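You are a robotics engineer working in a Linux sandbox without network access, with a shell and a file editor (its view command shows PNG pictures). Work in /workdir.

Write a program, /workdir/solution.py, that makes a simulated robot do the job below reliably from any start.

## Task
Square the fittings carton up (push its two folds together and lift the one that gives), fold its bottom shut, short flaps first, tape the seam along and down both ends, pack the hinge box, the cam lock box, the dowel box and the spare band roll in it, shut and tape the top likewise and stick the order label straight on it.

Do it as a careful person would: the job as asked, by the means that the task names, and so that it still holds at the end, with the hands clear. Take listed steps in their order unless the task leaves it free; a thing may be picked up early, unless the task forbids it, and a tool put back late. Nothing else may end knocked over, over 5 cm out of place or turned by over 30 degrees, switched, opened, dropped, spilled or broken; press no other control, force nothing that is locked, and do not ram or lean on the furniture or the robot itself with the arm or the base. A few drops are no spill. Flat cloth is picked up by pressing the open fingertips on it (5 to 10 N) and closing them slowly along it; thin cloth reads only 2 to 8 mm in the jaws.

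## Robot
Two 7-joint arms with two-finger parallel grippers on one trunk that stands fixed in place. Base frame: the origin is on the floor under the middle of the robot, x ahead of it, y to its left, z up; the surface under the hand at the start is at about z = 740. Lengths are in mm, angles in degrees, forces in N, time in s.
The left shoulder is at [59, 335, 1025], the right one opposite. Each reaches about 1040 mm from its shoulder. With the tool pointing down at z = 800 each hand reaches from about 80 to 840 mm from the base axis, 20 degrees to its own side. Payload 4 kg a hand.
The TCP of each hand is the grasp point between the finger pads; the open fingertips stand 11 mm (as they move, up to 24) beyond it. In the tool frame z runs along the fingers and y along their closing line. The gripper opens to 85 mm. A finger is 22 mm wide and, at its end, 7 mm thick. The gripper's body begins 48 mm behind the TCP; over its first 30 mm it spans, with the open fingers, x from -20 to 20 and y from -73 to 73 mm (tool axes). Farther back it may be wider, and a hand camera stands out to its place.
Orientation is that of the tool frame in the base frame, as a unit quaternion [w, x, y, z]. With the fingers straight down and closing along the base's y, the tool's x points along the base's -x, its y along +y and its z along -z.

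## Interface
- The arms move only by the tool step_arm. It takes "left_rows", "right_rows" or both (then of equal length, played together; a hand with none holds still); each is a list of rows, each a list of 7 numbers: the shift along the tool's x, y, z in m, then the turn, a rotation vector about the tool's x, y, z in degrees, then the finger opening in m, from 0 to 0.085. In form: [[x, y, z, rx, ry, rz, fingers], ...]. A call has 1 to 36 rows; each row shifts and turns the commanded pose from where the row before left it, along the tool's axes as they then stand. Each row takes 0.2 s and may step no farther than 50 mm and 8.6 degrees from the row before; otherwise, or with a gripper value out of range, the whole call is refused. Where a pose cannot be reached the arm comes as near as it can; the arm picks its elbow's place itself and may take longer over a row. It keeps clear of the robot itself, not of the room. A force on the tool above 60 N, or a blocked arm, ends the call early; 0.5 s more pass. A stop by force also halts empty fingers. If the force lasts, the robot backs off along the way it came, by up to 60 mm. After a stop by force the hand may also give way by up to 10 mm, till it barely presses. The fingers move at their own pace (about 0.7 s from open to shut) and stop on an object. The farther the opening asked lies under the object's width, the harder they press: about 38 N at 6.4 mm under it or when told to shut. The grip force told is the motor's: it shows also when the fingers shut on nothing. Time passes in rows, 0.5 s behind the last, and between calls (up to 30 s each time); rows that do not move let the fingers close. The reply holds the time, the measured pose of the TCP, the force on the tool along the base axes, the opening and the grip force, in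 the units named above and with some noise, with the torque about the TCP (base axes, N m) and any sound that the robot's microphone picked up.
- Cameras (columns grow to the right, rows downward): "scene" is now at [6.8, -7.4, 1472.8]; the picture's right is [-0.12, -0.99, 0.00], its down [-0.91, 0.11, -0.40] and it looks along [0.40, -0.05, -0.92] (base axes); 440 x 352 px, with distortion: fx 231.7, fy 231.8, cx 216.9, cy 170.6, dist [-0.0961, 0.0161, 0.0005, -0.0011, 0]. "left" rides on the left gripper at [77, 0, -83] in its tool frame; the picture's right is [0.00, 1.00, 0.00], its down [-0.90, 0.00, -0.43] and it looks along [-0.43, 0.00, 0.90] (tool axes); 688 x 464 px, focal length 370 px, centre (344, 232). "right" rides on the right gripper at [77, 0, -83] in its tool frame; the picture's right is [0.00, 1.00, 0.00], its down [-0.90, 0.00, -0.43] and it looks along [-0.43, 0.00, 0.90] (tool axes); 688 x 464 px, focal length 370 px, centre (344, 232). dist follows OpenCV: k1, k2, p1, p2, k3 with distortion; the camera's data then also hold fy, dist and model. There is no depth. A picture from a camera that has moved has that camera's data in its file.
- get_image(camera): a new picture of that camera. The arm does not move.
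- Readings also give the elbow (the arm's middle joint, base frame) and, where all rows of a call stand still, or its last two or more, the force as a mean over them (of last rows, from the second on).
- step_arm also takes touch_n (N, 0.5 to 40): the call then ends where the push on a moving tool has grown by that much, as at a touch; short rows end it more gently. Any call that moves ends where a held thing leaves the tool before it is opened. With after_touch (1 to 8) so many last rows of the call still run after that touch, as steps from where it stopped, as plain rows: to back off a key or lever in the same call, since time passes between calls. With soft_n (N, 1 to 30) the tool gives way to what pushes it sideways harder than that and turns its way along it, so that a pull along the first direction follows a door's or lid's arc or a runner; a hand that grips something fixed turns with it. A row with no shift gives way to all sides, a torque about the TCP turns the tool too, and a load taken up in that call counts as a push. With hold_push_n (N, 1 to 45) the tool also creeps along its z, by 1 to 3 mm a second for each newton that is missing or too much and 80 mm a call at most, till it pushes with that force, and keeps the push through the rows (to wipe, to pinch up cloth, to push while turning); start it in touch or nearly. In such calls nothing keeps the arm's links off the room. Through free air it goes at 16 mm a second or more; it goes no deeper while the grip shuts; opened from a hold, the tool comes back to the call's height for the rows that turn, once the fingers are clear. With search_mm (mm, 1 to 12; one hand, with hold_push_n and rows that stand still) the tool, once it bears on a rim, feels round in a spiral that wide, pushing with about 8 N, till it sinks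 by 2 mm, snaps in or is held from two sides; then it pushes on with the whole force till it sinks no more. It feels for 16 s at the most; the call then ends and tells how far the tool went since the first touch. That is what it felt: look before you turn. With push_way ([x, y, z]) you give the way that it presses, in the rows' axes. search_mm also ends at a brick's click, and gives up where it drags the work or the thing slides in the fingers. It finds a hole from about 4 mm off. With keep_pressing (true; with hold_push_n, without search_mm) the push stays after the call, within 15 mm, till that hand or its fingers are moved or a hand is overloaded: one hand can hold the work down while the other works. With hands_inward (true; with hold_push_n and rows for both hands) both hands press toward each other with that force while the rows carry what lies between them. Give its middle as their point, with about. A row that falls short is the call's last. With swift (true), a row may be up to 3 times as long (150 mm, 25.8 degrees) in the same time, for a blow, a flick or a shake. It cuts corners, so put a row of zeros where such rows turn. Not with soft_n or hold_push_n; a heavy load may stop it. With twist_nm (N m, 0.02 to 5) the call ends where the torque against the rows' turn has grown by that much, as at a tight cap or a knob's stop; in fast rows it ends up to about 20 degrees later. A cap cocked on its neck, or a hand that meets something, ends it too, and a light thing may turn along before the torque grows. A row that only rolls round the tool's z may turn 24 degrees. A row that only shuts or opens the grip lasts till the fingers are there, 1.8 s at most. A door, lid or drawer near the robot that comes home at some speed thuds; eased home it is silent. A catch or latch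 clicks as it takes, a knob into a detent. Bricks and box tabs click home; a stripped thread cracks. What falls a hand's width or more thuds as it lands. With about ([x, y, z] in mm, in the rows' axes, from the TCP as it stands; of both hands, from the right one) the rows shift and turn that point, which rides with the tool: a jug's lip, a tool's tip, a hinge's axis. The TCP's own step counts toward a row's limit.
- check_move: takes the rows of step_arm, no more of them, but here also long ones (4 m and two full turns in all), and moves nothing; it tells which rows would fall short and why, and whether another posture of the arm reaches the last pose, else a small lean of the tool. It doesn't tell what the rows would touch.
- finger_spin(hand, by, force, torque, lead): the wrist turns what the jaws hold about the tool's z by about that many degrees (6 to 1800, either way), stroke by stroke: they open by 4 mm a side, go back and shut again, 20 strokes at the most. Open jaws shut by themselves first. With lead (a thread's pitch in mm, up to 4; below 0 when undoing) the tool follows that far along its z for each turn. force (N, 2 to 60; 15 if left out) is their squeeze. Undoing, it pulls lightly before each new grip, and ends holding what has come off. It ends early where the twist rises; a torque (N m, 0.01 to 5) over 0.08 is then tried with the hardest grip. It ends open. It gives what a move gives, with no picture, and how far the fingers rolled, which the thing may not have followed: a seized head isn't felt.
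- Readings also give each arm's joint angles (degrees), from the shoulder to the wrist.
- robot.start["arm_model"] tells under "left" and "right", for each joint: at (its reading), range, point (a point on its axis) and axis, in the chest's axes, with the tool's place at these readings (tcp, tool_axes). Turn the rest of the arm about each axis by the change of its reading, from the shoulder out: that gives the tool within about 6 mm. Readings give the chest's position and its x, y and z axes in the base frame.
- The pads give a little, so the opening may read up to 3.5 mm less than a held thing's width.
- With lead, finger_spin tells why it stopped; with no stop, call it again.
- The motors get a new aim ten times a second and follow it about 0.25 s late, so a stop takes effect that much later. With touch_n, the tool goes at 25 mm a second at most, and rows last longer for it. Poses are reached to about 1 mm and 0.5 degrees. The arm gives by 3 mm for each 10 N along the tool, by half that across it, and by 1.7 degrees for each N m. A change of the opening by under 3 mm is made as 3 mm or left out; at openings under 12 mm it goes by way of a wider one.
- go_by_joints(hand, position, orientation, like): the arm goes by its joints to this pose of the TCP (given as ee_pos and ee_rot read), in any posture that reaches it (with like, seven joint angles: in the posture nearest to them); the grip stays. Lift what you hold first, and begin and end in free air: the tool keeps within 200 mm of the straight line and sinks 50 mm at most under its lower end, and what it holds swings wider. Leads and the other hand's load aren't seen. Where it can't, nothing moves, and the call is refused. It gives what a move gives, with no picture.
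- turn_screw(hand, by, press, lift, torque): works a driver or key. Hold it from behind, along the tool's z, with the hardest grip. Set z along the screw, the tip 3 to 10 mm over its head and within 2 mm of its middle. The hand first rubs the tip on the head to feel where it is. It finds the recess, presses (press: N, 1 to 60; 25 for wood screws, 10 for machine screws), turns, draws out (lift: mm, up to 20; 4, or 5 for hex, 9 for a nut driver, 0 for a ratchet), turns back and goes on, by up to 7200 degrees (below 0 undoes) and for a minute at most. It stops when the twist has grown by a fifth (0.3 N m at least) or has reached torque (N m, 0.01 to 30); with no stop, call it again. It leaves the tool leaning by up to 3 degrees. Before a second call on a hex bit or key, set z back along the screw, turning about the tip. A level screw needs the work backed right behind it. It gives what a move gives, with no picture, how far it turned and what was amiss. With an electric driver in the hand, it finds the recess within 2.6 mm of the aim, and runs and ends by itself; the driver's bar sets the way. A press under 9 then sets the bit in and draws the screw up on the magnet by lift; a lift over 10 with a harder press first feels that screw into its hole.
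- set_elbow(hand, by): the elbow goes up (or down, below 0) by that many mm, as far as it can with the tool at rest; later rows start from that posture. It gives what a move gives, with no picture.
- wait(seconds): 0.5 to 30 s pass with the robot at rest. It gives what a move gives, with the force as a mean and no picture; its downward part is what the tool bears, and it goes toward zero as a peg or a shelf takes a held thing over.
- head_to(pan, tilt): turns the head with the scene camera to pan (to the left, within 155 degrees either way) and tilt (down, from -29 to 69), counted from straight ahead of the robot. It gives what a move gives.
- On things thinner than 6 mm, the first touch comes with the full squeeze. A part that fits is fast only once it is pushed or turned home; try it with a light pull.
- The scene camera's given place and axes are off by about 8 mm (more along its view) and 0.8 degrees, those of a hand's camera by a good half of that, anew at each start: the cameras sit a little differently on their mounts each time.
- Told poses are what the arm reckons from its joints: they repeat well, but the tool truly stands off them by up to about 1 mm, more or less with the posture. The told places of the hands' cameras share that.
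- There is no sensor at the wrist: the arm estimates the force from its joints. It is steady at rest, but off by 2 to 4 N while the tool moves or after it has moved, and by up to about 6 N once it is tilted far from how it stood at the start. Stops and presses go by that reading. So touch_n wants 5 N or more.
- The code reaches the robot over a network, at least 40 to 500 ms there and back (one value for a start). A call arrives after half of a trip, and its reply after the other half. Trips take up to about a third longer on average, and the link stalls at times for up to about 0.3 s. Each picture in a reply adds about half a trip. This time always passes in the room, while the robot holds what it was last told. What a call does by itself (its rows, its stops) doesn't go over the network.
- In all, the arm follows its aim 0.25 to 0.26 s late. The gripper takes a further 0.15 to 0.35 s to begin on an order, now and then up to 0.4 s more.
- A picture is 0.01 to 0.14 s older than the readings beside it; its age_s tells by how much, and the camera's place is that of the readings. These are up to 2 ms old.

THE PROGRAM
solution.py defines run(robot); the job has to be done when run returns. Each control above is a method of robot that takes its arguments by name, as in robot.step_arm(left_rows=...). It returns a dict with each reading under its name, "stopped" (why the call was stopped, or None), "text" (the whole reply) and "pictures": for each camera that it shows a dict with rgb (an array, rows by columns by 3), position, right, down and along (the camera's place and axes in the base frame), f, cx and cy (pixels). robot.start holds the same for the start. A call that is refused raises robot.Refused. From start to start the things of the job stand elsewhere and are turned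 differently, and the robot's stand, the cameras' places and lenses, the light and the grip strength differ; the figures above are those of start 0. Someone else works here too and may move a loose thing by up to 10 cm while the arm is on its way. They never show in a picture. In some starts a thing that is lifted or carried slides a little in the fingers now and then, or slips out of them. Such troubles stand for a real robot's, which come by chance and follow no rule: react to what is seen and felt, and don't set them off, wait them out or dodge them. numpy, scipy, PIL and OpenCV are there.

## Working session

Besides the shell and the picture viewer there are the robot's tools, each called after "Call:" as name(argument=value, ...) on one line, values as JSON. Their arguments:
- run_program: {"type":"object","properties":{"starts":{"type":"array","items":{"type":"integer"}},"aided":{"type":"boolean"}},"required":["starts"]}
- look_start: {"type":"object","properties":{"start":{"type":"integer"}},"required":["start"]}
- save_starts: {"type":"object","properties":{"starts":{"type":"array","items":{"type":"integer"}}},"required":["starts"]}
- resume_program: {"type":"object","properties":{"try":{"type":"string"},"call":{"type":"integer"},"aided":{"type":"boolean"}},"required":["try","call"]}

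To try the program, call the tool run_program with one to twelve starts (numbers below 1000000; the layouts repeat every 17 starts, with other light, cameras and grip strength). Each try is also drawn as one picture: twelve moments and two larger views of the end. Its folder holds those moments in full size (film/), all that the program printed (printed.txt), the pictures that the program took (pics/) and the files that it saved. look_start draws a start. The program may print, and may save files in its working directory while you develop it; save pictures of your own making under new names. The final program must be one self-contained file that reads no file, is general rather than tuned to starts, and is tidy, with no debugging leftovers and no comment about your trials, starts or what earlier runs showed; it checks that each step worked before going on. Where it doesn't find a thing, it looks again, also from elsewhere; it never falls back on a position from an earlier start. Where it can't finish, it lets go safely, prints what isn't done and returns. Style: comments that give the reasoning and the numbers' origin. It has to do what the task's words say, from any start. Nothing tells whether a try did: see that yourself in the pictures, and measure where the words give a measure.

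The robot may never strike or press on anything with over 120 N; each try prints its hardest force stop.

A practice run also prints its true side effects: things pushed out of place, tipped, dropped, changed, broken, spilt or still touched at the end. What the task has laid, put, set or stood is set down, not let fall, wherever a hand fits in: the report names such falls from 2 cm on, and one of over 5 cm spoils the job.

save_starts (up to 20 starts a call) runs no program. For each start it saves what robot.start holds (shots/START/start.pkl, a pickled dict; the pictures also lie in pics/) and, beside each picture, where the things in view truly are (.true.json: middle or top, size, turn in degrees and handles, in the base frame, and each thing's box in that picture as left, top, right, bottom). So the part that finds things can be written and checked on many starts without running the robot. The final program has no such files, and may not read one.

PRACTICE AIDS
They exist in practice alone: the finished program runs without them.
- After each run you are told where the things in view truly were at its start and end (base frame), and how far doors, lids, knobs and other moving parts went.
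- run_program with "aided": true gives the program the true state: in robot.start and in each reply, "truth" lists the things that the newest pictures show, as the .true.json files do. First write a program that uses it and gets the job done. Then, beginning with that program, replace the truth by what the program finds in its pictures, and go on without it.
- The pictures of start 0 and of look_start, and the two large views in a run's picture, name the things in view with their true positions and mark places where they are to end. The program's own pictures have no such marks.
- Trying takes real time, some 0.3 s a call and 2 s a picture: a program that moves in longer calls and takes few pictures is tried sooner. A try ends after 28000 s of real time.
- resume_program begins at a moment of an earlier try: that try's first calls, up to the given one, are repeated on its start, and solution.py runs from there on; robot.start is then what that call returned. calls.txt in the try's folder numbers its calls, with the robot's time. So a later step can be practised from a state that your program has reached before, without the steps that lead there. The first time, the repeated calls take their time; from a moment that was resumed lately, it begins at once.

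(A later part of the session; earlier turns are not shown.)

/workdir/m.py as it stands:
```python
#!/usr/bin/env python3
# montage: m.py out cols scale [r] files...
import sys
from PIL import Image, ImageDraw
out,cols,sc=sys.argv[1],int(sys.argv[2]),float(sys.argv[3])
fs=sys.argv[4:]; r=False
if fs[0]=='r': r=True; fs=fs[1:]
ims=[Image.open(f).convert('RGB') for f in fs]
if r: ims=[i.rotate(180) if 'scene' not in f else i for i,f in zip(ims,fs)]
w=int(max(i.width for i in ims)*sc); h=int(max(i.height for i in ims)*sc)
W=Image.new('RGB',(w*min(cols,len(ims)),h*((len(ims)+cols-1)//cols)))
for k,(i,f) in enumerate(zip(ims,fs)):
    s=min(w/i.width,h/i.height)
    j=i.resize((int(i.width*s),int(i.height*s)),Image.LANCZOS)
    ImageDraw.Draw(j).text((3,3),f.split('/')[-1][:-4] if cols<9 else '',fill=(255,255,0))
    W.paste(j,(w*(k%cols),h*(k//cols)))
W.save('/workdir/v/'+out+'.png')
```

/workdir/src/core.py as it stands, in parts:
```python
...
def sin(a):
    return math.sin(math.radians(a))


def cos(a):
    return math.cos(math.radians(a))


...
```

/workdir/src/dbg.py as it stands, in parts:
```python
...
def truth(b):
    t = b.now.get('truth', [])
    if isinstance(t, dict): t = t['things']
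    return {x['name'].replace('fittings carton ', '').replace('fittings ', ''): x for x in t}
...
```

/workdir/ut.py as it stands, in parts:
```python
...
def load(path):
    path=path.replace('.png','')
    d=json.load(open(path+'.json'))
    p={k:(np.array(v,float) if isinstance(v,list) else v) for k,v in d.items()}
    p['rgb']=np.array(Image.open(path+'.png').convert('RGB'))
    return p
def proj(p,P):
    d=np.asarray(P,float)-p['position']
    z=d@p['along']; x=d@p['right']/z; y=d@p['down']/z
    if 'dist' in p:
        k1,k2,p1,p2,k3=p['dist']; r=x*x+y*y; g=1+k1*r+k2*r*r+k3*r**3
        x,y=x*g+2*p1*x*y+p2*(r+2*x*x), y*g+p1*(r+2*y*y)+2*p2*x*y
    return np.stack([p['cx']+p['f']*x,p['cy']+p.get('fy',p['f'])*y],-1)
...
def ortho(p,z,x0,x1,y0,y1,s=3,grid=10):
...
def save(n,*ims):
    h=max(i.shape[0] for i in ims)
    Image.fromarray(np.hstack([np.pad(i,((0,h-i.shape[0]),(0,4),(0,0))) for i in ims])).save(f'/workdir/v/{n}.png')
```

Call:
run_program(starts=[0,1,4,8,9,12,13,15], aided=true)

```text
start 0: the program ran to its end; ended at 21 s after 13 calls; force stops 0; side effects: none; picture: runs/043_start0/film.png
truly, at the start (base frame, mm): fittings carton middle [473.0, 12.0, 742.0], turned -90.0 degrees; hinge box middle [522.0, 175.0, 757.0], turned -174.0 degrees; fittings carton inside top [431.0, 11.0, 818.0], turned -90.0 degrees; cam lock box middle [489.0, 298.0, 755.0], turned -155.0 degrees; dowel box middle [366.0, 214.0, 756.0], turned -96.0 degrees; spare band roll middle [653.0, 152.0, 751.0], turned -107.0 degrees; order label middle [491.0, -499.0, 815.0], turned -77.0 degrees; fittings carton back bottom flap middle [388.0, -139.0, 751.0], turned to 0.0 degrees (shut 90.0, open 0.0); fittings carton back wall middle [474.0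, -138.0, 751.0], turned to 178.0 degrees (shut 90.0, open 0.0); red tape gun middle [502.0, -309.0, 769.0], turned 0.0 degrees; fittings carton back top flap middle [561.0, -137.0, 751.0], turned to 0.0 degrees (shut 90.0, open 0.0); fittings carton front bottom flap middle [387.0, 11.0, 742.0], turned to 0.0 degrees (shut 90.0, open 0.0); fittings carton left bottom flap middle [391.0, 46.0, 748.0], turned to 0.0 degrees (shut 90.0, open 0.0); fittings carton left wall middle [473.0, 47.0, 748.0], turned to 2.0 degrees (shut 90.0, open 0.0); fittings carton front top flap middle [560.0, 12.0, 742.0], turned to 0.0 degrees (shut 90.0, open 0.0); fittings carton left top flap middle [556.0, 47.0, 748.0], turned to 0.0 degrees (shut 90.0, open 0.0)
truly, at the end (base frame, mm): fittings carton middle [473.0, 12.0, 742.0], turned -90.0 degrees; hinge box middle [522.0, 175.0, 757.0], turned -174.0 degrees; fittings carton inside top [431.0, 11.0, 818.0], turned -90.0 degrees; cam lock box middle [489.0, 298.0, 755.0], turned -155.0 degrees; dowel box middle [366.0, 214.0, 756.0], turned -96.0 degrees; spare band roll middle [653.0, 152.0, 751.0], turned -107.0 degrees; order label middle [491.0, -499.0, 815.0], turned -77.0 degrees; fittings carton left bottom flap middle [391.0, 46.0, 748.0], turned to 0.0 degrees (shut 90.0, open 0.0); fittings carton right bottom flap middle [392.0, -174.0, 744.0], turned to -0.0 degrees (shut 90.0, open 0.0); fittings carton back bottom flap middle [388.0, -139.0, 751.0], turned to 0.0 degrees (shut 90.0, open 0.0); red tape gun middle [502.0, -309.0, 769.0], turned 0.0 degrees; fittings carton left wall middle [473.0, 47.0, 748.0], turned to 2.0 degrees (shut 90.0, open 0.0); fittings carton right wall middle [475.0, -173.0, 744.0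], turned to 2.0 degrees (shut 90.0, open 0.0); fittings carton front bottom flap middle [387.0, 11.0, 742.0], turned to 0.0 degrees (shut 90.0, open 0.0); fittings carton back wall middle [474.0, -138.0, 751.0], turned to 178.0 degrees (shut 90.0, open 0.0); fittings carton left top flap middle [556.0, 47.0, 748.0], turned to 0.0 degrees (shut 90.0, open 0.0)
truly, parts that move: fittings carton back bottom flap turns from 90 (shut) to 0 (open) degrees: 0 at the start, 0 to 0 on the way, 0 at the end; fittings carton back wall turns from 90 (shut) to 0 (open) degrees: 178 at the start, 178 to 178 on the way, 178 at the end; fittings carton back top flap turns from 90 (shut) to 0 (open) degrees: 0 at the start, 0 to 0 on the way, 0 at the end; fittings carton front bottom flap turns from 90 (shut) to 0 (open) degrees: 0 at the start, 0 to 0 on the way, 0 at the end; fittings carton left bottom flap turns from 90 (shut) to 0 (open) degrees: 0 at the start, 0 to 0 on the way, 0 at the end; fittings carton left wall turns from 90 (shut) to 0 (open) degrees: 2 at the start, 2 to 2 on the way, 2 at the end; fittings carton front top flap turns from 90 (shut) to 0 (open) degrees: 0 at the start, 0 to 0 on the way, 0 at the end; fittings carton left top flap turns from 90 (shut) to 0 (open) degrees: 0 at the start, 0 to 0 on the way, 0 at the end

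start 1: the program ran to its end; ended at 20 s after 14 calls; force stops 0; side effects: none; picture: runs/043_start1/film.png
truly, at the start (base frame, mm): fittings carton middle [520.0, 139.0, 742.0], turned -33.0 degrees; hinge box middle [747.0, 512.0, 757.0], turned 147.0 degrees; fittings carton inside top [497.0, 104.0, 818.0], turned -33.0 degrees; cam lock box middle [571.0, 311.0, 755.0], turned 144.0 degrees; dowel box middle [563.0, 412.0, 756.0], turned -104.0 degrees; spare band roll middle [613.0, 569.0, 751.0], turned 129.0 degrees; order label middle [489.0, -318.0, 815.0], turned -114.0 degrees; fittings carton left top flap middle [535.0, 227.0, 748.0], turned to 0.0 degrees (shut 90.0, open 0.0); fittings carton left bottom flap middle [446.0, 89.0, 748.0], turned to 0.0 degrees (shut 90.0, open 0.0); fittings carton front bottom flap middle [473.0, 66.0, 742.0], turned to 0.0 degrees (shut 90.0, open 0.0); fittings carton front top flap middle [567.0, 211.0, 742.0], turned to 0.0 degrees (shut 90.0, open 0.0); red tape gun middle [557.0, -135.0, 769.0], turned 7.0 degrees; fittings carton back bottom flap middle [599.0, -15.0, 751.0], turned to 0.0 degrees (shut 90.0, open 0.0); fittings carton left wall middle [490.0, 158.0, 748.0], turned to 2.0 degrees (shut 90.0, open 0.0); fittings carton back wall middle [646.0, 58.0, 751.0], turned to 178.0 degrees (shut 90.0, open 0.0)
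truly, at the end (base frame, mm): fittings carton middle [520.0, 139.0, 742.0], turned -33.0 degrees; hinge box middle [747.0, 512.0, 757.0], turned 147.0 degrees; fittings carton inside top [497.0, 104.0, 818.0], turned -33.0 degrees; cam lock box middle [571.0, 311.0, 755.0], turned 144.0 degrees; dowel box middle [563.0, 412.0, 756.0], turned -104.0 degrees; spare band roll middle [613.0, 569.0, 751.0], turned 129.0 degrees; order label middle [489.0, -318.0, 815.0], turned -114.0 degrees; red tape gun middle [557.0, -135.0, 769.0], turned 7.0 degrees; fittings carton left top flap middle [535.0, 227.0, 748.0], turned to 0.0 degrees (shut 90.0, open 0.0); fittings carton back bottom flap middle [599.0, -15.0, 751.0], turned to 0.0 degrees (shut 90.0, open 0.0); fittings carton front top flap middle [567.0, 211.0, 742.0], turned to 0.0 degrees (shut 90.0, open 0.0); fittings carton left wall middle [490.0, 158.0, 748.0], turned to 2.0 degrees (shut 90.0, open 0.0); fittings carton front bottom flap middle [473.0, 66.0, 742.0], turned to 0.0 degrees (shut 90.0, open 0.0); fittings carton left bottom flap middle [446.0, 89.0, 748.0], turned to 0.0 degrees (shut 90.0, open 0.0); fittings carton back wall middle [646.0, 58.0, 751.0], turned to 178.0 degrees (shut 90.0, open 0.0); order label dispenser middle [535.0, -339.0, 777.0], turned -114.0 degrees
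truly, parts that move: fittings carton left top flap turns from 90 (shut) to 0 (open) degrees: 0 at the start, 0 to 0 on the way, 0 at the end; fittings carton left bottom flap turns from 90 (shut) to 0 (open) degrees: 0 at the start, 0 to 0 on the way, 0 at the end; fittings carton front bottom flap turns from 90 (shut) to 0 (open) degrees: 0 at the start, 0 to 0 on the way, 0 at the end; fittings carton front top flap turns from 90 (shut) to 0 (open) degrees: 0 at the start, 0 to 0 on the way, 0 at the end; fittings carton back bottom flap turns from 90 (shut) to 0 (open) degrees: 0 at the start, 0 to 0 on the way, 0 at the end; fittings carton left wall turns from 90 (shut) to 0 (open) degrees: 2 at the start, 2 to 2 on the way, 2 at the end; fittings carton back wall turns from 90 (shut) to 0 (open) degrees: 178 at the start, 178 to 178 on the way, 178 at the end; fittings carton back top flap turns from 90 (shut) to 0 (open) degrees: 0 at the start, 0 to 0 on the way, 0 at the end

start 4: the program ran to its end; ended at 22 s after 14 calls; force stops 0; side effects: none; picture: runs/043_start4/film.png
truly, at the start (base frame, mm): fittings carton middle [629.0, 211.0, 742.0], turned -83.0 degrees; hinge box middle [844.0, 366.0, 757.0], turned -37.0 degrees; fittings carton inside top [587.0, 206.0, 818.0], turned -83.0 degrees; cam lock box middle [747.0, 531.0, 755.0], turned 127.0 degrees; dowel box middle [624.0, 387.0, 756.0], turned -2.0 degrees; spare band roll middle [651.0, 558.0, 751.0], turned 14.0 degrees; order label middle [643.0, -290.0, 815.0], turned -121.0 degrees; fittings carton back bottom flap middle [561.0, 52.0, 751.0], turned to 0.0 degrees (shut 90.0, open 0.0); fittings carton right bottom flap middle [569.0, 18.0, 744.0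], turned to -0.0 degrees (shut 90.0, open 0.0); fittings carton front bottom flap middle [544.0, 201.0, 742.0], turned to 0.0 degrees (shut 90.0, open 0.0); fittings carton left bottom flap middle [543.0, 236.0, 748.0], turned to 0.0 degrees (shut 90.0, open 0.0); fittings carton back wall middle [647.0, 62.0, 751.0], turned to 178.0 degrees (shut 90.0, open 0.0); fittings carton left wall middle [625.0, 246.0, 748.0], turned to 2.0 degrees (shut 90.0, open 0.0); fittings carton left top flap middle [707.0, 256.0, 748.0], turned to 0.0 degrees (shut 90.0, open 0.0); fittings carton front top flap middle [715.0, 221.0, 742.0], turned to 0.0 degrees (shut 90.0, open 0.0)
truly, at the end (base frame, mm): fittings carton middle [629.0, 211.0, 742.0], turned -83.0 degrees; hinge box middle [844.0, 366.0, 757.0], turned -37.0 degrees; fittings carton inside top [587.0, 206.0, 818.0], turned -83.0 degrees; cam lock box middle [747.0, 531.0, 755.0], turned 127.0 degrees; dowel box middle [624.0, 387.0, 756.0], turned -2.0 degrees; spare band roll middle [651.0, 558.0, 751.0], turned 14.0 degrees; order label middle [643.0, -290.0, 815.0], turned -121.0 degrees; fittings carton right bottom flap middle [569.0, 18.0, 744.0], turned to -0.0 degrees (shut 90.0, open 0.0); fittings carton left bottom flap middle [543.0, 236.0, 748.0], turned to 0.0 degrees (shut 90.0, open 0.0); fittings carton back bottom flap middle [561.0, 52.0, 751.0], turned to 0.0 degrees (shut 90.0, open 0.0); fittings carton left wall middle [625.0, 246.0, 748.0], turned to 2.0 degrees (shut 90.0, open 0.0); fittings carton right wall middle [651.0, 27.0, 744.0], turned to 2.0 degrees (shut 90.0, open 0.0); fittings carton front bottom flap middle [544.0, 201.0, 742.0], turned to 0.0 degrees (shut 90.0, open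 0.0); fittings carton back wall middle [647.0, 62.0, 751.0], turned to 178.0 degrees (shut 90.0, open 0.0); fittings carton left top flap middle [707.0, 256.0, 748.0], turned to 0.0 degrees (shut 90.0, open 0.0); red tape gun middle [711.0, -133.0, 769.0], turned -5.0 degrees
truly, parts that move: fittings carton back bottom flap turns from 90 (shut) to 0 (open) degrees: 0 at the start, 0 to 0 on the way, 0 at the end; fittings carton right bottom flap turns from 90 (shut) to 0 (open) degrees: -0 at the start, -0 to -0 on the way, -0 at the end; fittings carton front bottom flap turns from 90 (shut) to 0 (open) degrees: 0 at the start, 0 to 0 on the way, 0 at the end; fittings carton left bottom flap turns from 90 (shut) to 0 (open) degrees: 0 at the start, 0 to 0 on the way, 0 at the end; fittings carton back wall turns from 90 (shut) to 0 (open) degrees: 178 at the start, 178 to 178 on the way, 178 at the end; fittings carton left wall turns from 90 (shut) to 0 (open) degrees: 2 at the start, 2 to 2 on the way, 2 at the end; fittings carton left top flap turns from 90 (shut) to 0 (open) degrees: 0 at the start, 0 to 0 on the way, 0 at the end; fittings carton front top flap turns from 90 (shut) to 0 (open) degrees: 0 at the start, 0 to 0 on the way, 0 at the end

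start 8: the program ran to its end; ended at 19 s after 13 calls; force stops 0; side effects: none; picture: runs/043_start8/film.png
truly, at the start (base frame, mm): fittings carton middle [502.0, 29.0, 742.0], turned -82.0 degrees; hinge box middle [740.0, 222.0, 757.0], turned 64.0 degrees; fittings carton inside top [460.0, 23.0, 818.0], turned -82.0 degrees; cam lock box middle [708.0, 51.0, 755.0], turned 13.0 degrees; dowel box middle [589.0, 316.0, 756.0], turned -89.0 degrees; spare band roll middle [452.0, 199.0, 751.0], turned 42.0 degrees; order label middle [568.0, -467.0, 815.0], turned -111.0 degrees; fittings carton back wall middle [522.0, -120.0, 751.0], turned to 178.0 degrees (shut 90.0, open 0.0); fittings carton back bottom flap middle [437.0, -132.0, 751.0], turned to 0.0 degrees (shut 90.0, open 0.0); red tape gun middle [590.0, -280.0, 769.0], turned 2.0 degrees; fittings carton back top flap middle [608.0, -108.0, 751.0], turned to 0.0 degrees (shut 90.0, open 0.0); fittings carton left wall middle [497.0, 63.0, 748.0], turned to 2.0 degrees (shut 90.0, open 0.0); fittings carton left top flap middle [579.0, 74.0, 748.0], turned to 0.0 degrees (shut 90.0, open 0.0); fittings carton left bottom flap middle [416.0, 52.0, 748.0], turned to 0.0 degrees (shut 90.0, open 0.0); fittings carton front top flap middle [588.0, 40.0, 742.0], turned to 0.0 degrees (shut 90.0, open 0.0); fittings carton front bottom flap middle [417.0, 17.0, 742.0], turned to 0.0 degrees (shut 90.0, open 0.0)
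truly, at the end (base frame, mm): fittings carton middle [502.0, 29.0, 742.0], turned -82.0 degrees; hinge box middle [740.0, 222.0, 757.0], turned 64.0 degrees; fittings carton inside top [460.0, 23.0, 818.0], turned -82.0 degrees; cam lock box middle [708.0, 51.0, 755.0], turned 13.0 degrees; dowel box middle [589.0, 316.0, 756.0], turned -89.0 degrees; spare band roll middle [452.0, 199.0, 751.0], turned 42.0 degrees; order label middle [568.0, -467.0, 815.0], turned -111.0 degrees; fittings carton right bottom flap middle [446.0, -166.0, 744.0], turned to -0.0 degrees (shut 90.0, open 0.0); fittings carton left bottom flap middle [416.0, 52.0, 748.0], turned to 0.0 degrees (shut 90.0, open 0.0); fittings carton back bottom flap middle [437.0, -132.0, 751.0], turned to 0.0 degrees (shut 90.0, open 0.0); fittings carton left wall middle [497.0, 63.0, 748.0], turned to 2.0 degrees (shut 90.0, open 0.0); fittings carton right wall middle [527.0, -155.0, 744.0], turned to 2.0 degrees (shut 90.0, open 0.0); fittings carton back wall middle [522.0, -120.0, 751.0], turned to 178.0 degrees (shut 90.0, open 0.0); fittings carton front bottom flap middle [417.0, 17.0, 742.0], turned to 0.0 degrees (shut 90.0, open 0.0); red tape gun middle [590.0, -280.0, 769.0], turned 2.0 degrees; fittings carton left top flap middle [579.0, 74.0, 748.0], turned to 0.0 degrees (shut 90.0, open 0.0)
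truly, parts that move: fittings carton back wall turns from 90 (shut) to 0 (open) degrees: 178 at the start, 178 to 178 on the way, 178 at the end; fittings carton back bottom flap turns from 90 (shut) to 0 (open) degrees: 0 at the start, 0 to 0 on the way, 0 at the end; fittings carton back top flap turns from 90 (shut) to 0 (open) degrees: 0 at the start, 0 to 0 on the way, 0 at the end; fittings carton left wall turns from 90 (shut) to 0 (open) degrees: 2 at the start, 2 to 2 on the way, 2 at the end; fittings carton left top flap turns from 90 (shut) to 0 (open) degrees: 0 at the start, 0 to 0 on the way, 0 at the end; fittings carton left bottom flap turns from 90 (shut) to 0 (open) degrees: 0 at the start, 0 to 0 on the way, 0 at the end; fittings carton front top flap turns from 90 (shut) to 0 (open) degrees: 0 at the start, 0 to 0 on the way, 0 at the end; fittings carton front bottom flap turns from 90 (shut) to 0 (open) degrees: 0 at the start, 0 to 0 on the way, 0 at the end

start 9: the program ran to its end; ended at 20 s after 14 calls; force stops 0; side effects: none; picture: runs/043_start9/film.png
truly, at the start (base frame, mm): fittings carton middle [685.0, 230.0, 742.0], turned -94.0 degrees; hinge box middle [732.0, 509.0, 757.0], turned 8.0 degrees; fittings carton inside top [643.0, 233.0, 818.0], turned -94.0 degrees; cam lock box middle [624.0, 459.0, 755.0], turned -88.0 degrees; dowel box middle [540.0, 439.0, 756.0], turned -41.0 degrees; spare band roll middle [541.0, 608.0, 751.0], turned -155.0 degrees; order label middle [733.0, -338.0, 815.0], turned -76.0 degrees; fittings carton left bottom flap middle [605.0, 271.0, 748.0], turned to 0.0 degrees (shut 90.0, open 0.0); fittings carton right bottom flap middle [591.0, 51.0,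 744.0], turned to -0.0 degrees (shut 90.0, open 0.0); fittings carton front bottom flap middle [599.0, 236.0, 742.0], turned to 0.0 degrees (shut 90.0, open 0.0); fittings carton back bottom flap middle [589.0, 86.0, 751.0], turned to 0.0 degrees (shut 90.0, open 0.0); fittings carton left wall middle [687.0, 265.0, 748.0], turned to 2.0 degrees (shut 90.0, open 0.0)
truly, at the end (base frame, mm): fittings carton middle [685.0, 230.0, 742.0], turned -94.0 degrees; hinge box middle [732.0, 509.0, 757.0], turned 8.0 degrees; fittings carton inside top [643.0, 233.0, 818.0], turned -94.0 degrees; cam lock box middle [624.0, 459.0, 755.0], turned -88.0 degrees; dowel box middle [540.0, 439.0, 756.0], turned -41.0 degrees; spare band roll middle [541.0, 608.0, 751.0], turned -155.0 degrees; order label middle [733.0, -338.0, 815.0], turned -76.0 degrees; fittings carton left bottom flap middle [605.0, 271.0, 748.0], turned to 0.0 degrees (shut 90.0, open 0.0); fittings carton right bottom flap middle [591.0, 51.0, 744.0], turned to -0.0 degrees (shut 90.0, open 0.0); fittings carton back bottom flap middle [589.0, 86.0, 751.0], turned to 0.0 degrees (shut 90.0, open 0.0); red tape gun middle [663.0, -151.0, 769.0], turned -9.0 degrees; fittings carton right wall middle [673.0, 46.0, 744.0], turned to 2.0 degrees (shut 90.0, open 0.0); fittings carton left wall middle [687.0, 265.0, 748.0], turned to 2.0 degrees (shut 90.0, open 0.0); fittings carton front bottom flap middle [599.0, 236.0, 742.0], turned to 0.0 degrees (shut 90.0, open 0.0); fittings carton back wall middle [675.0, 81.0, 751.0], turned to 178.0 degrees (shut 90.0, open 0.0); fittings carton right top flap middle [755.0, 41.0, 744.0], turned to -0.0 degrees (shut 90.0, open 0.0)
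truly, parts that move: fittings carton left bottom flap turns from 90 (shut) to 0 (open) degrees: 0 at the start, 0 to 0 on the way, 0 at the end; fittings carton right bottom flap turns from 90 (shut) to 0 (open) degrees: -0 at the start, -0 to -0 on the way, -0 at the end; fittings carton front bottom flap turns from 90 (shut) to 0 (open) degrees: 0 at the start, 0 to 0 on the way, 0 at the end; fittings carton back bottom flap turns from 90 (shut) to 0 (open) degrees: 0 at the start, 0 to 0 on the way, 0 at the end; fittings carton left wall turns from 90 (shut) to 0 (open) degrees: 2 at the start, 2 to 2 on the way, 2 at the end; fittings carton left top flap turns from 90 (shut) to 0 (open) degrees: 0 at the start, 0 to 0 on the way, 0 at the end; fittings carton back wall turns from 90 (shut) to 0 (open) degrees: 178 at the start, 178 to 178 on the way, 178 at the end; fittings carton right wall turns from 90 (shut) to 0 (open) degrees: 2 at the start, 2 to 2 on the way, 2 at the end

start 12: the program ran to its end; ended at 16 s after 13 calls; force stops 0; side effects: none; picture: runs/043_start12/film.png
truly, at the start (base frame, mm): fittings carton middle [515.0, 65.0, 742.0], turned -90.0 degrees; hinge box middle [687.0, 256.0, 757.0], turned 19.0 degrees; fittings carton inside top [473.0, 65.0, 818.0], turned -90.0 degrees; cam lock box middle [399.0, 284.0, 755.0], turned -126.0 degrees; dowel box middle [501.0, 453.0, 756.0], turned -93.0 degrees; spare band roll middle [591.0, 345.0, 751.0], turned -175.0 degrees; order label middle [552.0, -450.0, 815.0], turned -90.0 degrees; fittings carton back bottom flap middle [429.0, -85.0, 751.0], turned to 0.0 degrees (shut 90.0, open 0.0); fittings carton front bottom flap middle [429.0,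 65.0, 742.0], turned to 0.0 degrees (shut 90.0, open 0.0); fittings carton back wall middle [515.0, -85.0, 751.0], turned to 178.0 degrees (shut 90.0, open 0.0); fittings carton left bottom flap middle [433.0, 100.0, 748.0], turned to 0.0 degrees (shut 90.0, open 0.0); fittings carton left wall middle [515.0, 100.0, 748.0], turned to 2.0 degrees (shut 90.0, open 0.0); fittings carton back top flap middle [601.0, -85.0, 751.0], turned to 0.0 degrees (shut 90.0, open 0.0); fittings carton left top flap middle [597.0, 100.0, 748.0], turned to 0.0 degrees (shut 90.0, open 0.0); fittings carton front top flap middle [601.0, 65.0, 742.0], turned to 0.0 degrees (shut 90.0, open 0.0); red tape gun middle [538.0, -295.0, 769.0], turned 0.0 degrees
truly, at the end (base frame, mm): fittings carton middle [515.0, 65.0, 742.0], turned -90.0 degrees; hinge box middle [687.0, 256.0, 757.0], turned 19.0 degrees; fittings carton inside top [473.0, 65.0, 818.0], turned -90.0 degrees; cam lock box middle [399.0, 284.0, 755.0], turned -126.0 degrees; dowel box middle [501.0, 453.0, 756.0], turned -93.0 degrees; spare band roll middle [591.0, 345.0, 751.0], turned -175.0 degrees; order label middle [552.0, -450.0, 815.0], turned -90.0 degrees; fittings carton left bottom flap middle [433.0, 100.0, 748.0], turned to 0.0 degrees (shut 90.0, open 0.0); fittings carton right bottom flap middle [433.0, -120.0, 744.0], turned to -0.0 degrees (shut 90.0, open 0.0); fittings carton back bottom flap middle [429.0, -85.0, 751.0], turned to 0.0 degrees (shut 90.0, open 0.0); fittings carton left wall middle [515.0, 100.0, 748.0], turned to 2.0 degrees (shut 90.0, open 0.0); fittings carton right wall middle [515.0, -120.0, 744.0], turned to 2.0 degrees (shut 90.0, open 0.0); red tape gun middle [538.0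, -295.0, 769.0], turned 0.0 degrees; fittings carton front bottom flap middle [429.0, 65.0, 742.0], turned to 0.0 degrees (shut 90.0, open 0.0); fittings carton back wall middle [515.0, -85.0, 751.0], turned to 178.0 degrees (shut 90.0, open 0.0); fittings carton left top flap middle [597.0, 100.0, 748.0], turned to 0.0 degrees (shut 90.0, open 0.0)
truly, parts that move: fittings carton back bottom flap turns from 90 (shut) to 0 (open) degrees: 0 at the start, 0 to 0 on the way, 0 at the end; fittings carton front bottom flap turns from 90 (shut) to 0 (open) degrees: 0 at the start, 0 to 0 on the way, 0 at the end; fittings carton back wall turns from 90 (shut) to 0 (open) degrees: 178 at the start, 178 to 178 on the way, 178 at the end; fittings carton left bottom flap turns from 90 (shut) to 0 (open) degrees: 0 at the start, 0 to 0 on the way, 0 at the end; fittings carton left wall turns from 90 (shut) to 0 (open) degrees: 2 at the start, 2 to 2 on the way, 2 at the end; fittings carton back top flap turns from 90 (shut) to 0 (open) degrees: 0 at the start, 0 to 0 on the way, 0 at the end; fittings carton left top flap turns from 90 (shut) to 0 (open) degrees: 0 at the start, 0 to 0 on the way, 0 at the end; fittings carton front top flap turns from 90 (shut) to 0 (open) degrees: 0 at the start, 0 to 0 on the way, 0 at the end

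start 13: the program ran to its end; ended at 20 s after 15 calls; force stops 0; side effects: none; picture: runs/043_start13/film.png
truly, at the start (base frame, mm): fittings carton middle [662.0, 140.0, 742.0], turned -75.0 degrees; hinge box middle [663.0, 331.0, 757.0], turned 22.0 degrees; fittings carton inside top [621.0, 129.0, 818.0], turned -75.0 degrees; cam lock box middle [483.0, 296.0, 755.0], turned 66.0 degrees; dowel box middle [502.0, 419.0, 756.0], turned -105.0 degrees; spare band roll middle [772.0, 479.0, 751.0], turned -138.0 degrees; order label middle [675.0, -428.0, 815.0], turned -95.0 degrees; fittings carton back bottom flap middle [617.0, -27.0, 751.0], turned to 0.0 degrees (shut 90.0, open 0.0); fittings carton right bottom flap middle [629.0, -60.0, 744.0], turned to -0.0 degrees (shut 90.0, open 0.0); fittings carton left bottom flap middle [573.0, 153.0, 748.0], turned to 0.0 degrees (shut 90.0, open 0.0); fittings carton left wall middle [653.0, 174.0, 748.0], turned to 2.0 degrees (shut 90.0, open 0.0); fittings carton front bottom flap middle [578.0, 118.0, 742.0], turned to 0.0 degrees (shut 90.0, open 0.0); red tape gun middle [608.0, -249.0, 769.0], turned -7.0 degrees; fittings carton back wall middle [700.0, -5.0, 751.0], turned to 178.0 degrees (shut 90.0, open 0.0); fittings carton left top flap middle [732.0, 195.0, 748.0], turned to 0.0 degrees (shut 90.0, open 0.0); fittings carton front top flap middle [745.0, 162.0, 742.0], turned to 0.0 degrees (shut 90.0, open 0.0)
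truly, at the end (base frame, mm): fittings carton middle [662.0, 140.0, 742.0], turned -75.0 degrees; hinge box middle [663.0, 331.0, 757.0], turned 22.0 degrees; fittings carton inside top [621.0, 129.0, 818.0], turned -75.0 degrees; cam lock box middle [483.0, 296.0, 755.0], turned 66.0 degrees; dowel box middle [502.0, 419.0, 756.0], turned -105.0 degrees; spare band roll middle [772.0, 479.0, 751.0], turned -138.0 degrees; order label middle [675.0, -428.0, 815.0], turned -95.0 degrees; fittings carton right bottom flap middle [629.0, -60.0, 744.0], turned to -0.0 degrees (shut 90.0, open 0.0); fittings carton back bottom flap middle [617.0, -27.0, 751.0], turned to 0.0 degrees (shut 90.0, open 0.0); fittings carton left wall middle [653.0, 174.0, 748.0], turned to 2.0 degrees (shut 90.0, open 0.0); red tape gun middle [608.0, -249.0, 769.0], turned -7.0 degrees; fittings carton left bottom flap middle [573.0, 153.0, 748.0], turned to 0.0 degrees (shut 90.0, open 0.0); fittings carton right wall middle [709.0, -39.0, 744.0], turned to 2.0 degrees (shut 90.0, open 0.0); fittings carton left top flap middle [732.0, 195.0, 748.0], turned to 0.0 degrees (shut 90.0, open 0.0); fittings carton back wall middle [700.0, -5.0, 751.0], turned to 178.0 degrees (shut 90.0, open 0.0); fittings carton front bottom flap middle [578.0, 118.0, 742.0], turned to 0.0 degrees (shut 90.0, open 0.0)
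truly, parts that move: fittings carton back bottom flap turns from 90 (shut) to 0 (open) degrees: 0 at the start, 0 to 0 on the way, 0 at the end; fittings carton right bottom flap turns from 90 (shut) to 0 (open) degrees: -0 at the start, -0 to -0 on the way, -0 at the end; fittings carton left bottom flap turns from 90 (shut) to 0 (open) degrees: 0 at the start, 0 to 0 on the way, 0 at the end; fittings carton left wall turns from 90 (shut) to 0 (open) degrees: 2 at the start, 2 to 2 on the way, 2 at the end; fittings carton front bottom flap turns from 90 (shut) to 0 (open) degrees: 0 at the start, 0 to 0 on the way, 0 at the end; fittings carton back wall turns from 90 (shut) to 0 (open) degrees: 178 at the start, 178 to 178 on the way, 178 at the end; fittings carton left top flap turns from 90 (shut) to 0 (open) degrees: 0 at the start, 0 to 0 on the way, 0 at the end; fittings carton front top flap turns from 90 (shut) to 0 (open) degrees: 0 at the start, 0 to 0 on the way, 0 at the end

start 15: the program ran to its end; ended at 22 s after 13 calls; force stops 0; side effects: none; picture: runs/043_start15/film.png
truly, at the start (base frame, mm): fittings carton middle [528.0, 55.0, 742.0], turned -87.0 degrees; hinge box middle [788.0, 189.0, 757.0], turned 3.0 degrees; fittings carton inside top [485.0, 53.0, 818.0], turned -87.0 degrees; cam lock box middle [637.0, 233.0, 755.0], turned -61.0 degrees; dowel box middle [769.0, 91.0, 756.0], turned -174.0 degrees; spare band roll middle [527.0, 336.0, 751.0], turned 178.0 degrees; order label middle [555.0, -514.0, 815.0], turned -71.0 degrees; fittings carton back wall middle [535.0, -95.0, 751.0], turned to 178.0 degrees (shut 90.0, open 0.0); fittings carton back bottom flap middle [449.0, -99.0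, 751.0], turned to 0.0 degrees (shut 90.0, open 0.0); fittings carton back top flap middle [621.0, -90.0, 751.0], turned to 0.0 degrees (shut 90.0, open 0.0); fittings carton front bottom flap middle [441.0, 51.0, 742.0], turned to 0.0 degrees (shut 90.0, open 0.0); fittings carton front top flap middle [614.0, 60.0, 742.0], turned to 0.0 degrees (shut 90.0, open 0.0); fittings carton left wall middle [526.0, 90.0, 748.0], turned to 2.0 degrees (shut 90.0, open 0.0); fittings carton left bottom flap middle [443.0, 86.0, 748.0], turned to 0.0 degrees (shut 90.0, open 0.0); red tape gun middle [652.0, -331.0, 769.0], turned 1.0 degrees; fittings carton left top flap middle [608.0, 94.0, 748.0], turned to 0.0 degrees (shut 90.0, open 0.0)
truly, at the end (base frame, mm): fittings carton middle [528.0, 55.0, 742.0], turned -87.0 degrees; hinge box middle [788.0, 189.0, 757.0], turned 3.0 degrees; fittings carton inside top [485.0, 53.0, 818.0], turned -87.0 degrees; cam lock box middle [637.0, 233.0, 755.0], turned -61.0 degrees; dowel box middle [769.0, 91.0, 756.0], turned -174.0 degrees; spare band roll middle [527.0, 336.0, 751.0], turned 178.0 degrees; order label middle [555.0, -514.0, 815.0], turned -71.0 degrees; fittings carton right bottom flap middle [455.0, -134.0, 744.0], turned to -0.0 degrees (shut 90.0, open 0.0); fittings carton left bottom flap middle [443.0, 86.0, 748.0], turned to 0.0 degrees (shut 90.0, open 0.0); fittings carton back bottom flap middle [449.0, -99.0, 751.0], turned to 0.0 degrees (shut 90.0, open 0.0); fittings carton left wall middle [526.0, 90.0, 748.0], turned to 2.0 degrees (shut 90.0, open 0.0); fittings carton right wall middle [537.0, -130.0, 744.0], turned to 2.0 degrees (shut 90.0, open 0.0); fittings carton back wall middle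 [535.0, -95.0, 751.0], turned to 178.0 degrees (shut 90.0, open 0.0); fittings carton front bottom flap middle [441.0, 51.0, 742.0], turned to 0.0 degrees (shut 90.0, open 0.0); fittings carton left top flap middle [608.0, 94.0, 748.0], turned to 0.0 degrees (shut 90.0, open 0.0); fittings carton right top flap middle [619.0, -125.0, 744.0], turned to -0.0 degrees (shut 90.0, open 0.0)
truly, parts that move: fittings carton back wall turns from 90 (shut) to 0 (open) degrees: 178 at the start, 178 to 178 on the way, 178 at the end; fittings carton back bottom flap turns from 90 (shut) to 0 (open) degrees: 0 at the start, 0 to 0 on the way, 0 at the end; fittings carton back top flap turns from 90 (shut) to 0 (open) degrees: 0 at the start, 0 to 0 on the way, 0 at the end; fittings carton front bottom flap turns from 90 (shut) to 0 (open) degrees: 0 at the start, 0 to 0 on the way, 0 at the end; fittings carton front top flap turns from 90 (shut) to 0 (open) degrees: 0 at the start, 0 to 0 on the way, 0 at the end; fittings carton left wall turns from 90 (shut) to 0 (open) degrees: 2 at the start, 2 to 2 on the way, 2 at the end; fittings carton left bottom flap turns from 90 (shut) to 0 (open) degrees: 0 at the start, 0 to 0 on the way, 0 at the end; fittings carton left top flap turns from 90 (shut) to 0 (open) degrees: 0 at the start, 0 to 0 on the way, 0 at the end
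```

```bash
cd /workdir; ls runs/043_start8/pics | tr '\n' ' '; ./m.py a 3 0.8 runs/043_start8/pics/*.png
```

```text
000_left.json 000_left.png 000_right.json 000_right.png 000_scene.json 000_scene.png 005_scene.json 005_scene.png 006_left.json 006_left.png 007_right.json 007_right.png 009_left.json 009_left.png 010_right.json 010_right.png 013_left.json 013_left.png 014_right.json 014_right.png 015_scene.json 015_scene.png 
```

View /workdir/v/a.png

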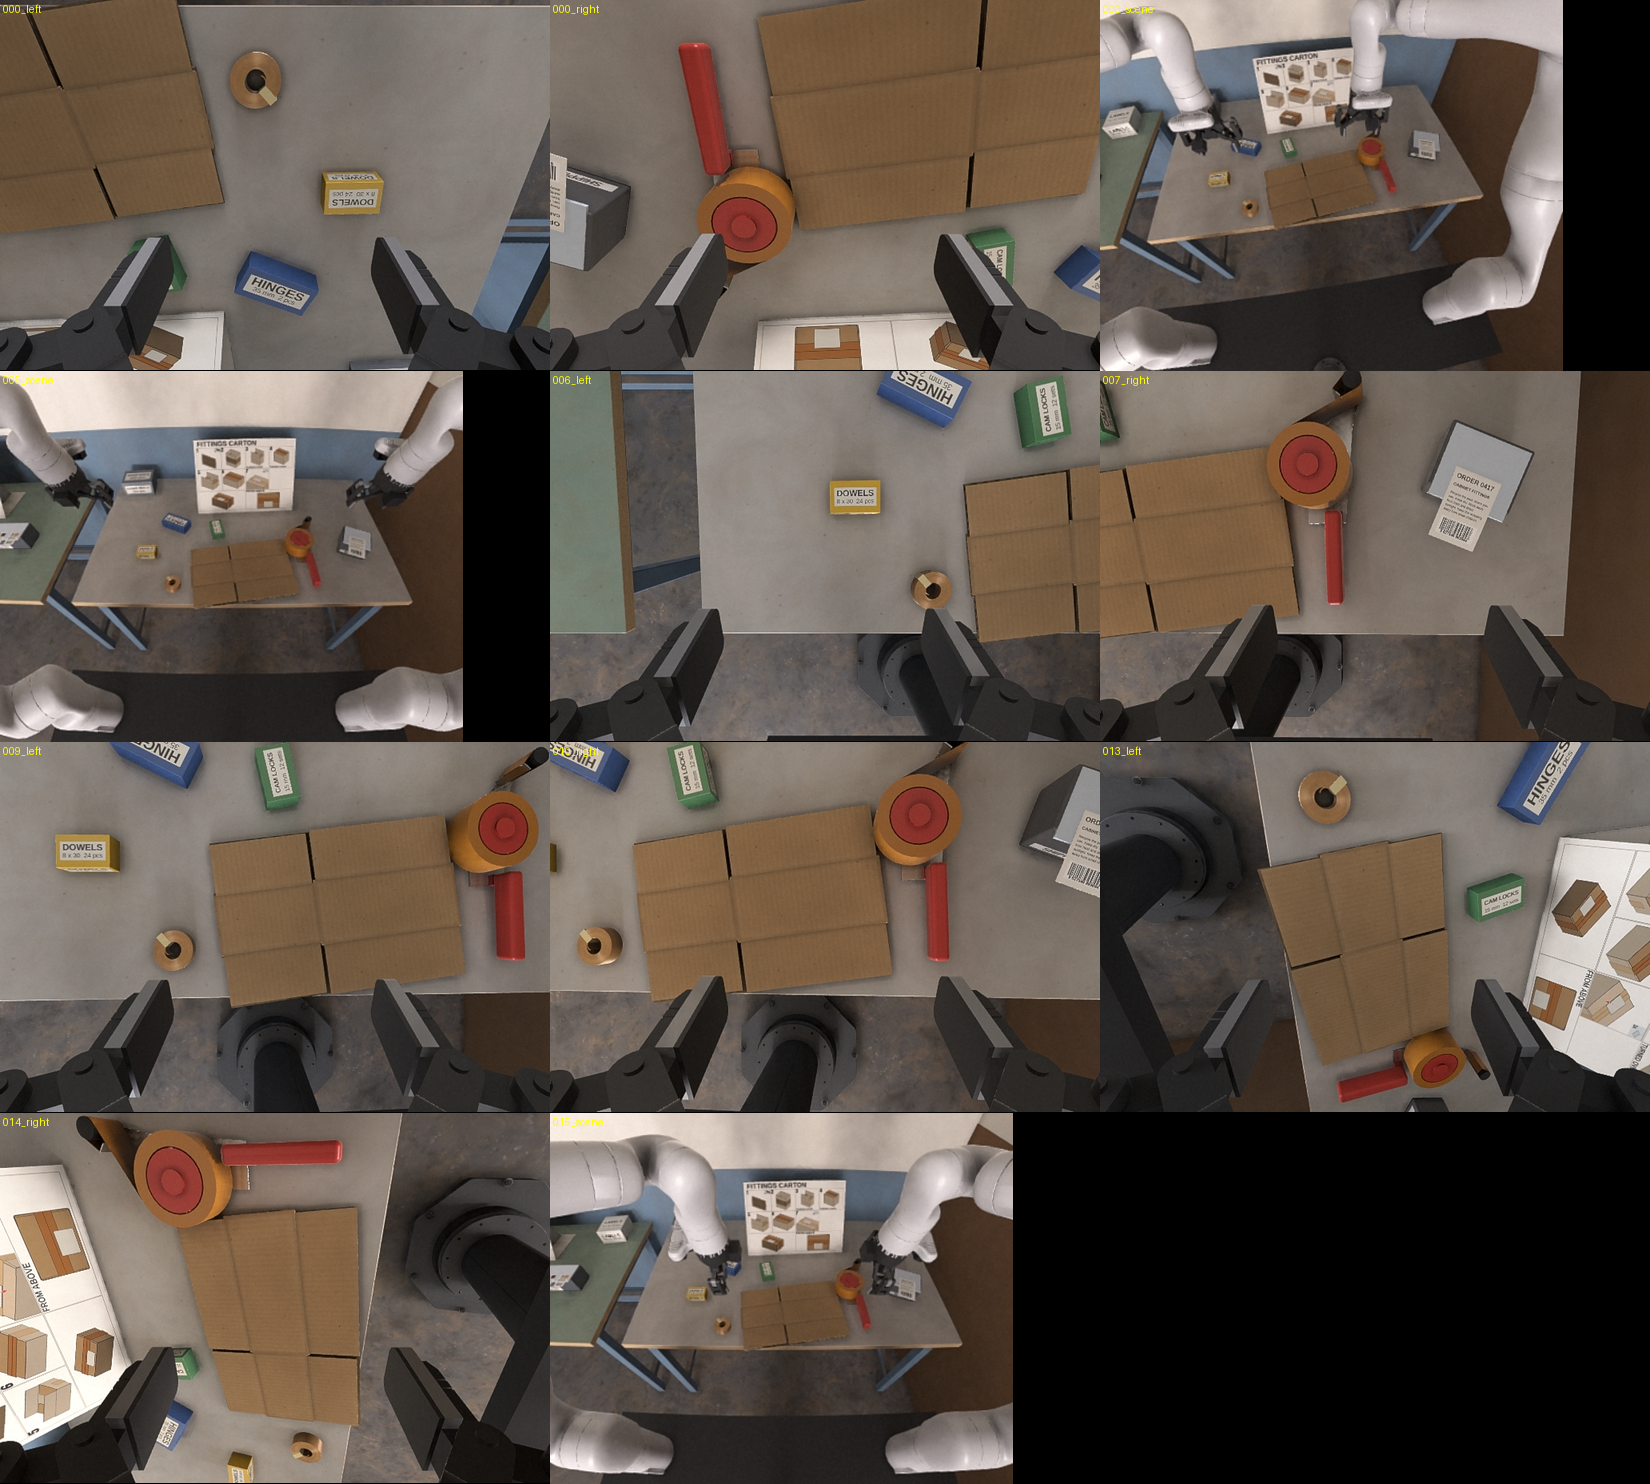

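```bash
cd /workdir; cat > cs.py <<'E'
import glob,json,numpy as np,cv2
from ut import *
def H(y): y=np.radians(y); return np.array([np.cos(y),np.sin(y),0]),np.array([-np.sin(y),np.cos(y),0])
out={}
for d in sorted(glob.glob('runs/043_*')):
    T=json.load(open(d+'/truth.json'))
    for f in sorted(glob.glob(d+'/pics/*.png'))[3:]:
        p=load(f); im=cv2.blur(p['rgb'].astype(np.float32),(3,3))
        def col(P):
            uv=proj(p,np.array(P)).round().astype(int); ok=(uv[:,0]>2)&(uv[:,0]<im.shape[1]-3)&(uv[:,1]>2)&(uv[:,1]<(280 if 'scene' not in f else 350))
            return np.median(im[uv[ok,1],uv[ok,0]],0) if ok.sum()>len(P)/2 else None
        c=T['carton']; C=np.array(c['centre']); u,w=H(c['yaw'])
        g=np.mgrid[470:730:10,-500:550:10].reshape(2,-1).T; uv=proj(p,np.c_[g,np.full(len(g),740)]).round().astype(int)
        ok=(uv[:,0]>2)&(uv[:,0]<im.shape[1]-3)&(uv[:,1]>2)&(uv[:,1]<280); px=im[uv[ok,1],uv[ok,0]]; s=(px[:,0]-px[:,2])/px.sum(1)
        tab=np.median(px[(s<np.percentile(s,60))&(px.sum(1)>200)],0)
        if '005' in f or '006' in f or '007' in f or '008' in f: print(f[9:-4].replace('/pics/',' '),tab.round(),end='; ')
        def add(n,P):
            k=col(P)
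            if k is not None: k=k/tab; out.setdefault(n+('S' if 'scene' in f else ''),[]).append([(k[0]-k[1])/k.sum(),(k[1]-k[2])/k.sum(),k.mean()])
        add('card',[C+u*a+w*b+[0,0,8] for a in range(-80,200,20) for b in(-90,-20,20,90)])
        t=T['red tape gun']; u,w=H(t['yaw']); G=np.array(t['centre'])
        add('tape',[G+u*(38+47*np.cos(a))+w*(8+47*np.sin(a))+[0,0,27] for a in np.arange(0,6.3,.3)])
        add('red',[G+u*(38+15*np.cos(a))+w*(8+15*np.sin(a))+[0,0,27] for a in np.arange(0,6.3,.3)])
        G=np.array(T['spare band roll']['centre']); add('roll',[G+[20*np.cos(a),20*np.sin(a),11] for a in np.arange(0,6.3,.3)])
        t=T['order label']; u,w=H(t['yaw']); G=np.array(t['centre']); add('label',[G+u*a+w*b for a in(-24,24) for b in range(-40,41,8)])
        add('liner',[G+u*a+w*b for a in(-40,0,40) for b in range(60,80,4)])
    print()
for k,v in sorted(out.items()): v=np.array(v); print(k,len(v),*[np.percentile(v[:,i],[10,50,90]).round(3) for i in range(3)])
E
python3 cs.py; python3 - <<'E'
import sys; sys.path.insert(0,'/workdir')
from ut import *
import glob
f=sorted(glob.glob('/workdir/runs/043_start12/pics/*left.png'))[2]; p=load(f)
g=sorted(glob.glob('/workdir/runs/043_start12/pics/*right.png'))[1]; q=load(g)
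save('a',ortho(p,750,370,660,-220,200,2.2,0),ortho(q,796,370,720,-530,-210,2.2,0))
E
```

```text
start0 005_scene [133. 129. 126.]; start0 006_left [134. 126. 120.]; start0 007_right [121. 114. 108.]; 
start1 005_scene [109.  98.  89.]; start1 006_left [131. 109.  98.]; start1 007_right [124. 116. 111.]; 
start12 005_scene [135. 133. 124.]; start12 006_left [165. 158. 147.]; start12 007_right [157. 139. 123.]; 
start13 005_scene [118. 106.  96.]; start13 006_left [130. 118. 103.]; start13 007_right [130. 122. 113.]; 
start15 005_scene [111.  98.  91.]; start15 006_left [132. 123. 116.]; start15 007_right [94. 92. 91.]; 
start4 005_scene [126. 119. 111.]; start4 006_left [126. 125. 118.]; start4 007_right [162. 150. 141.]; 
start8 005_scene [120. 108.  99.]; start8 006_left [143. 136. 129.]; start8 007_right [122. 109.  99.]; 
start9 005_scene [104. 100.  95.]; start9 006_left [149. 142. 132.]; start9 007_right [151. 144. 137.]; 
card 31 [0.047 0.07  0.073] [0.083 0.085 0.089] [0.73  0.779 0.867]
cardS 16 [0.069 0.071 0.074] [0.085 0.087 0.088] [0.723 0.753 0.782]
label 7 [-0.015 -0.008 -0.007] [-0.01  -0.006 -0.004] [1.446 1.526 1.593]
labelS 16 [-0.021 -0.012 -0.01 ] [-0.021 -0.014 -0.012] [1.201 1.263 1.301]
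liner 7 [-0.032 -0.027 -0.023] [-0.038 -0.032 -0.028] [1.261 1.359 1.39 ]
linerS 16 [-0.024 -0.022 -0.021] [-0.034 -0.032 -0.026] [1.139 1.208 1.265]
red 24 [0.306 0.338 0.391] [0.004 0.012 0.021] [0.521 0.574 0.638]
redS 16 [0.302 0.323 0.334] [0.012 0.023 0.03 ] [0.561 0.578 0.617]
roll 17 [0.079 0.094 0.098] [0.085 0.103 0.106] [0.765 0.822 0.948]
rollS 16 [0.014 0.057 0.085] [0.011 0.051 0.094] [0.73 0.91 1.1 ]
tape 24 [0.093 0.134 0.15 ] [0.12  0.145 0.171] [0.655 0.723 0.789]
tapeS 16 [0.128 0.161 0.2  ] [0.064 0.107 0.136] [0.601 0.652 0.692]
```

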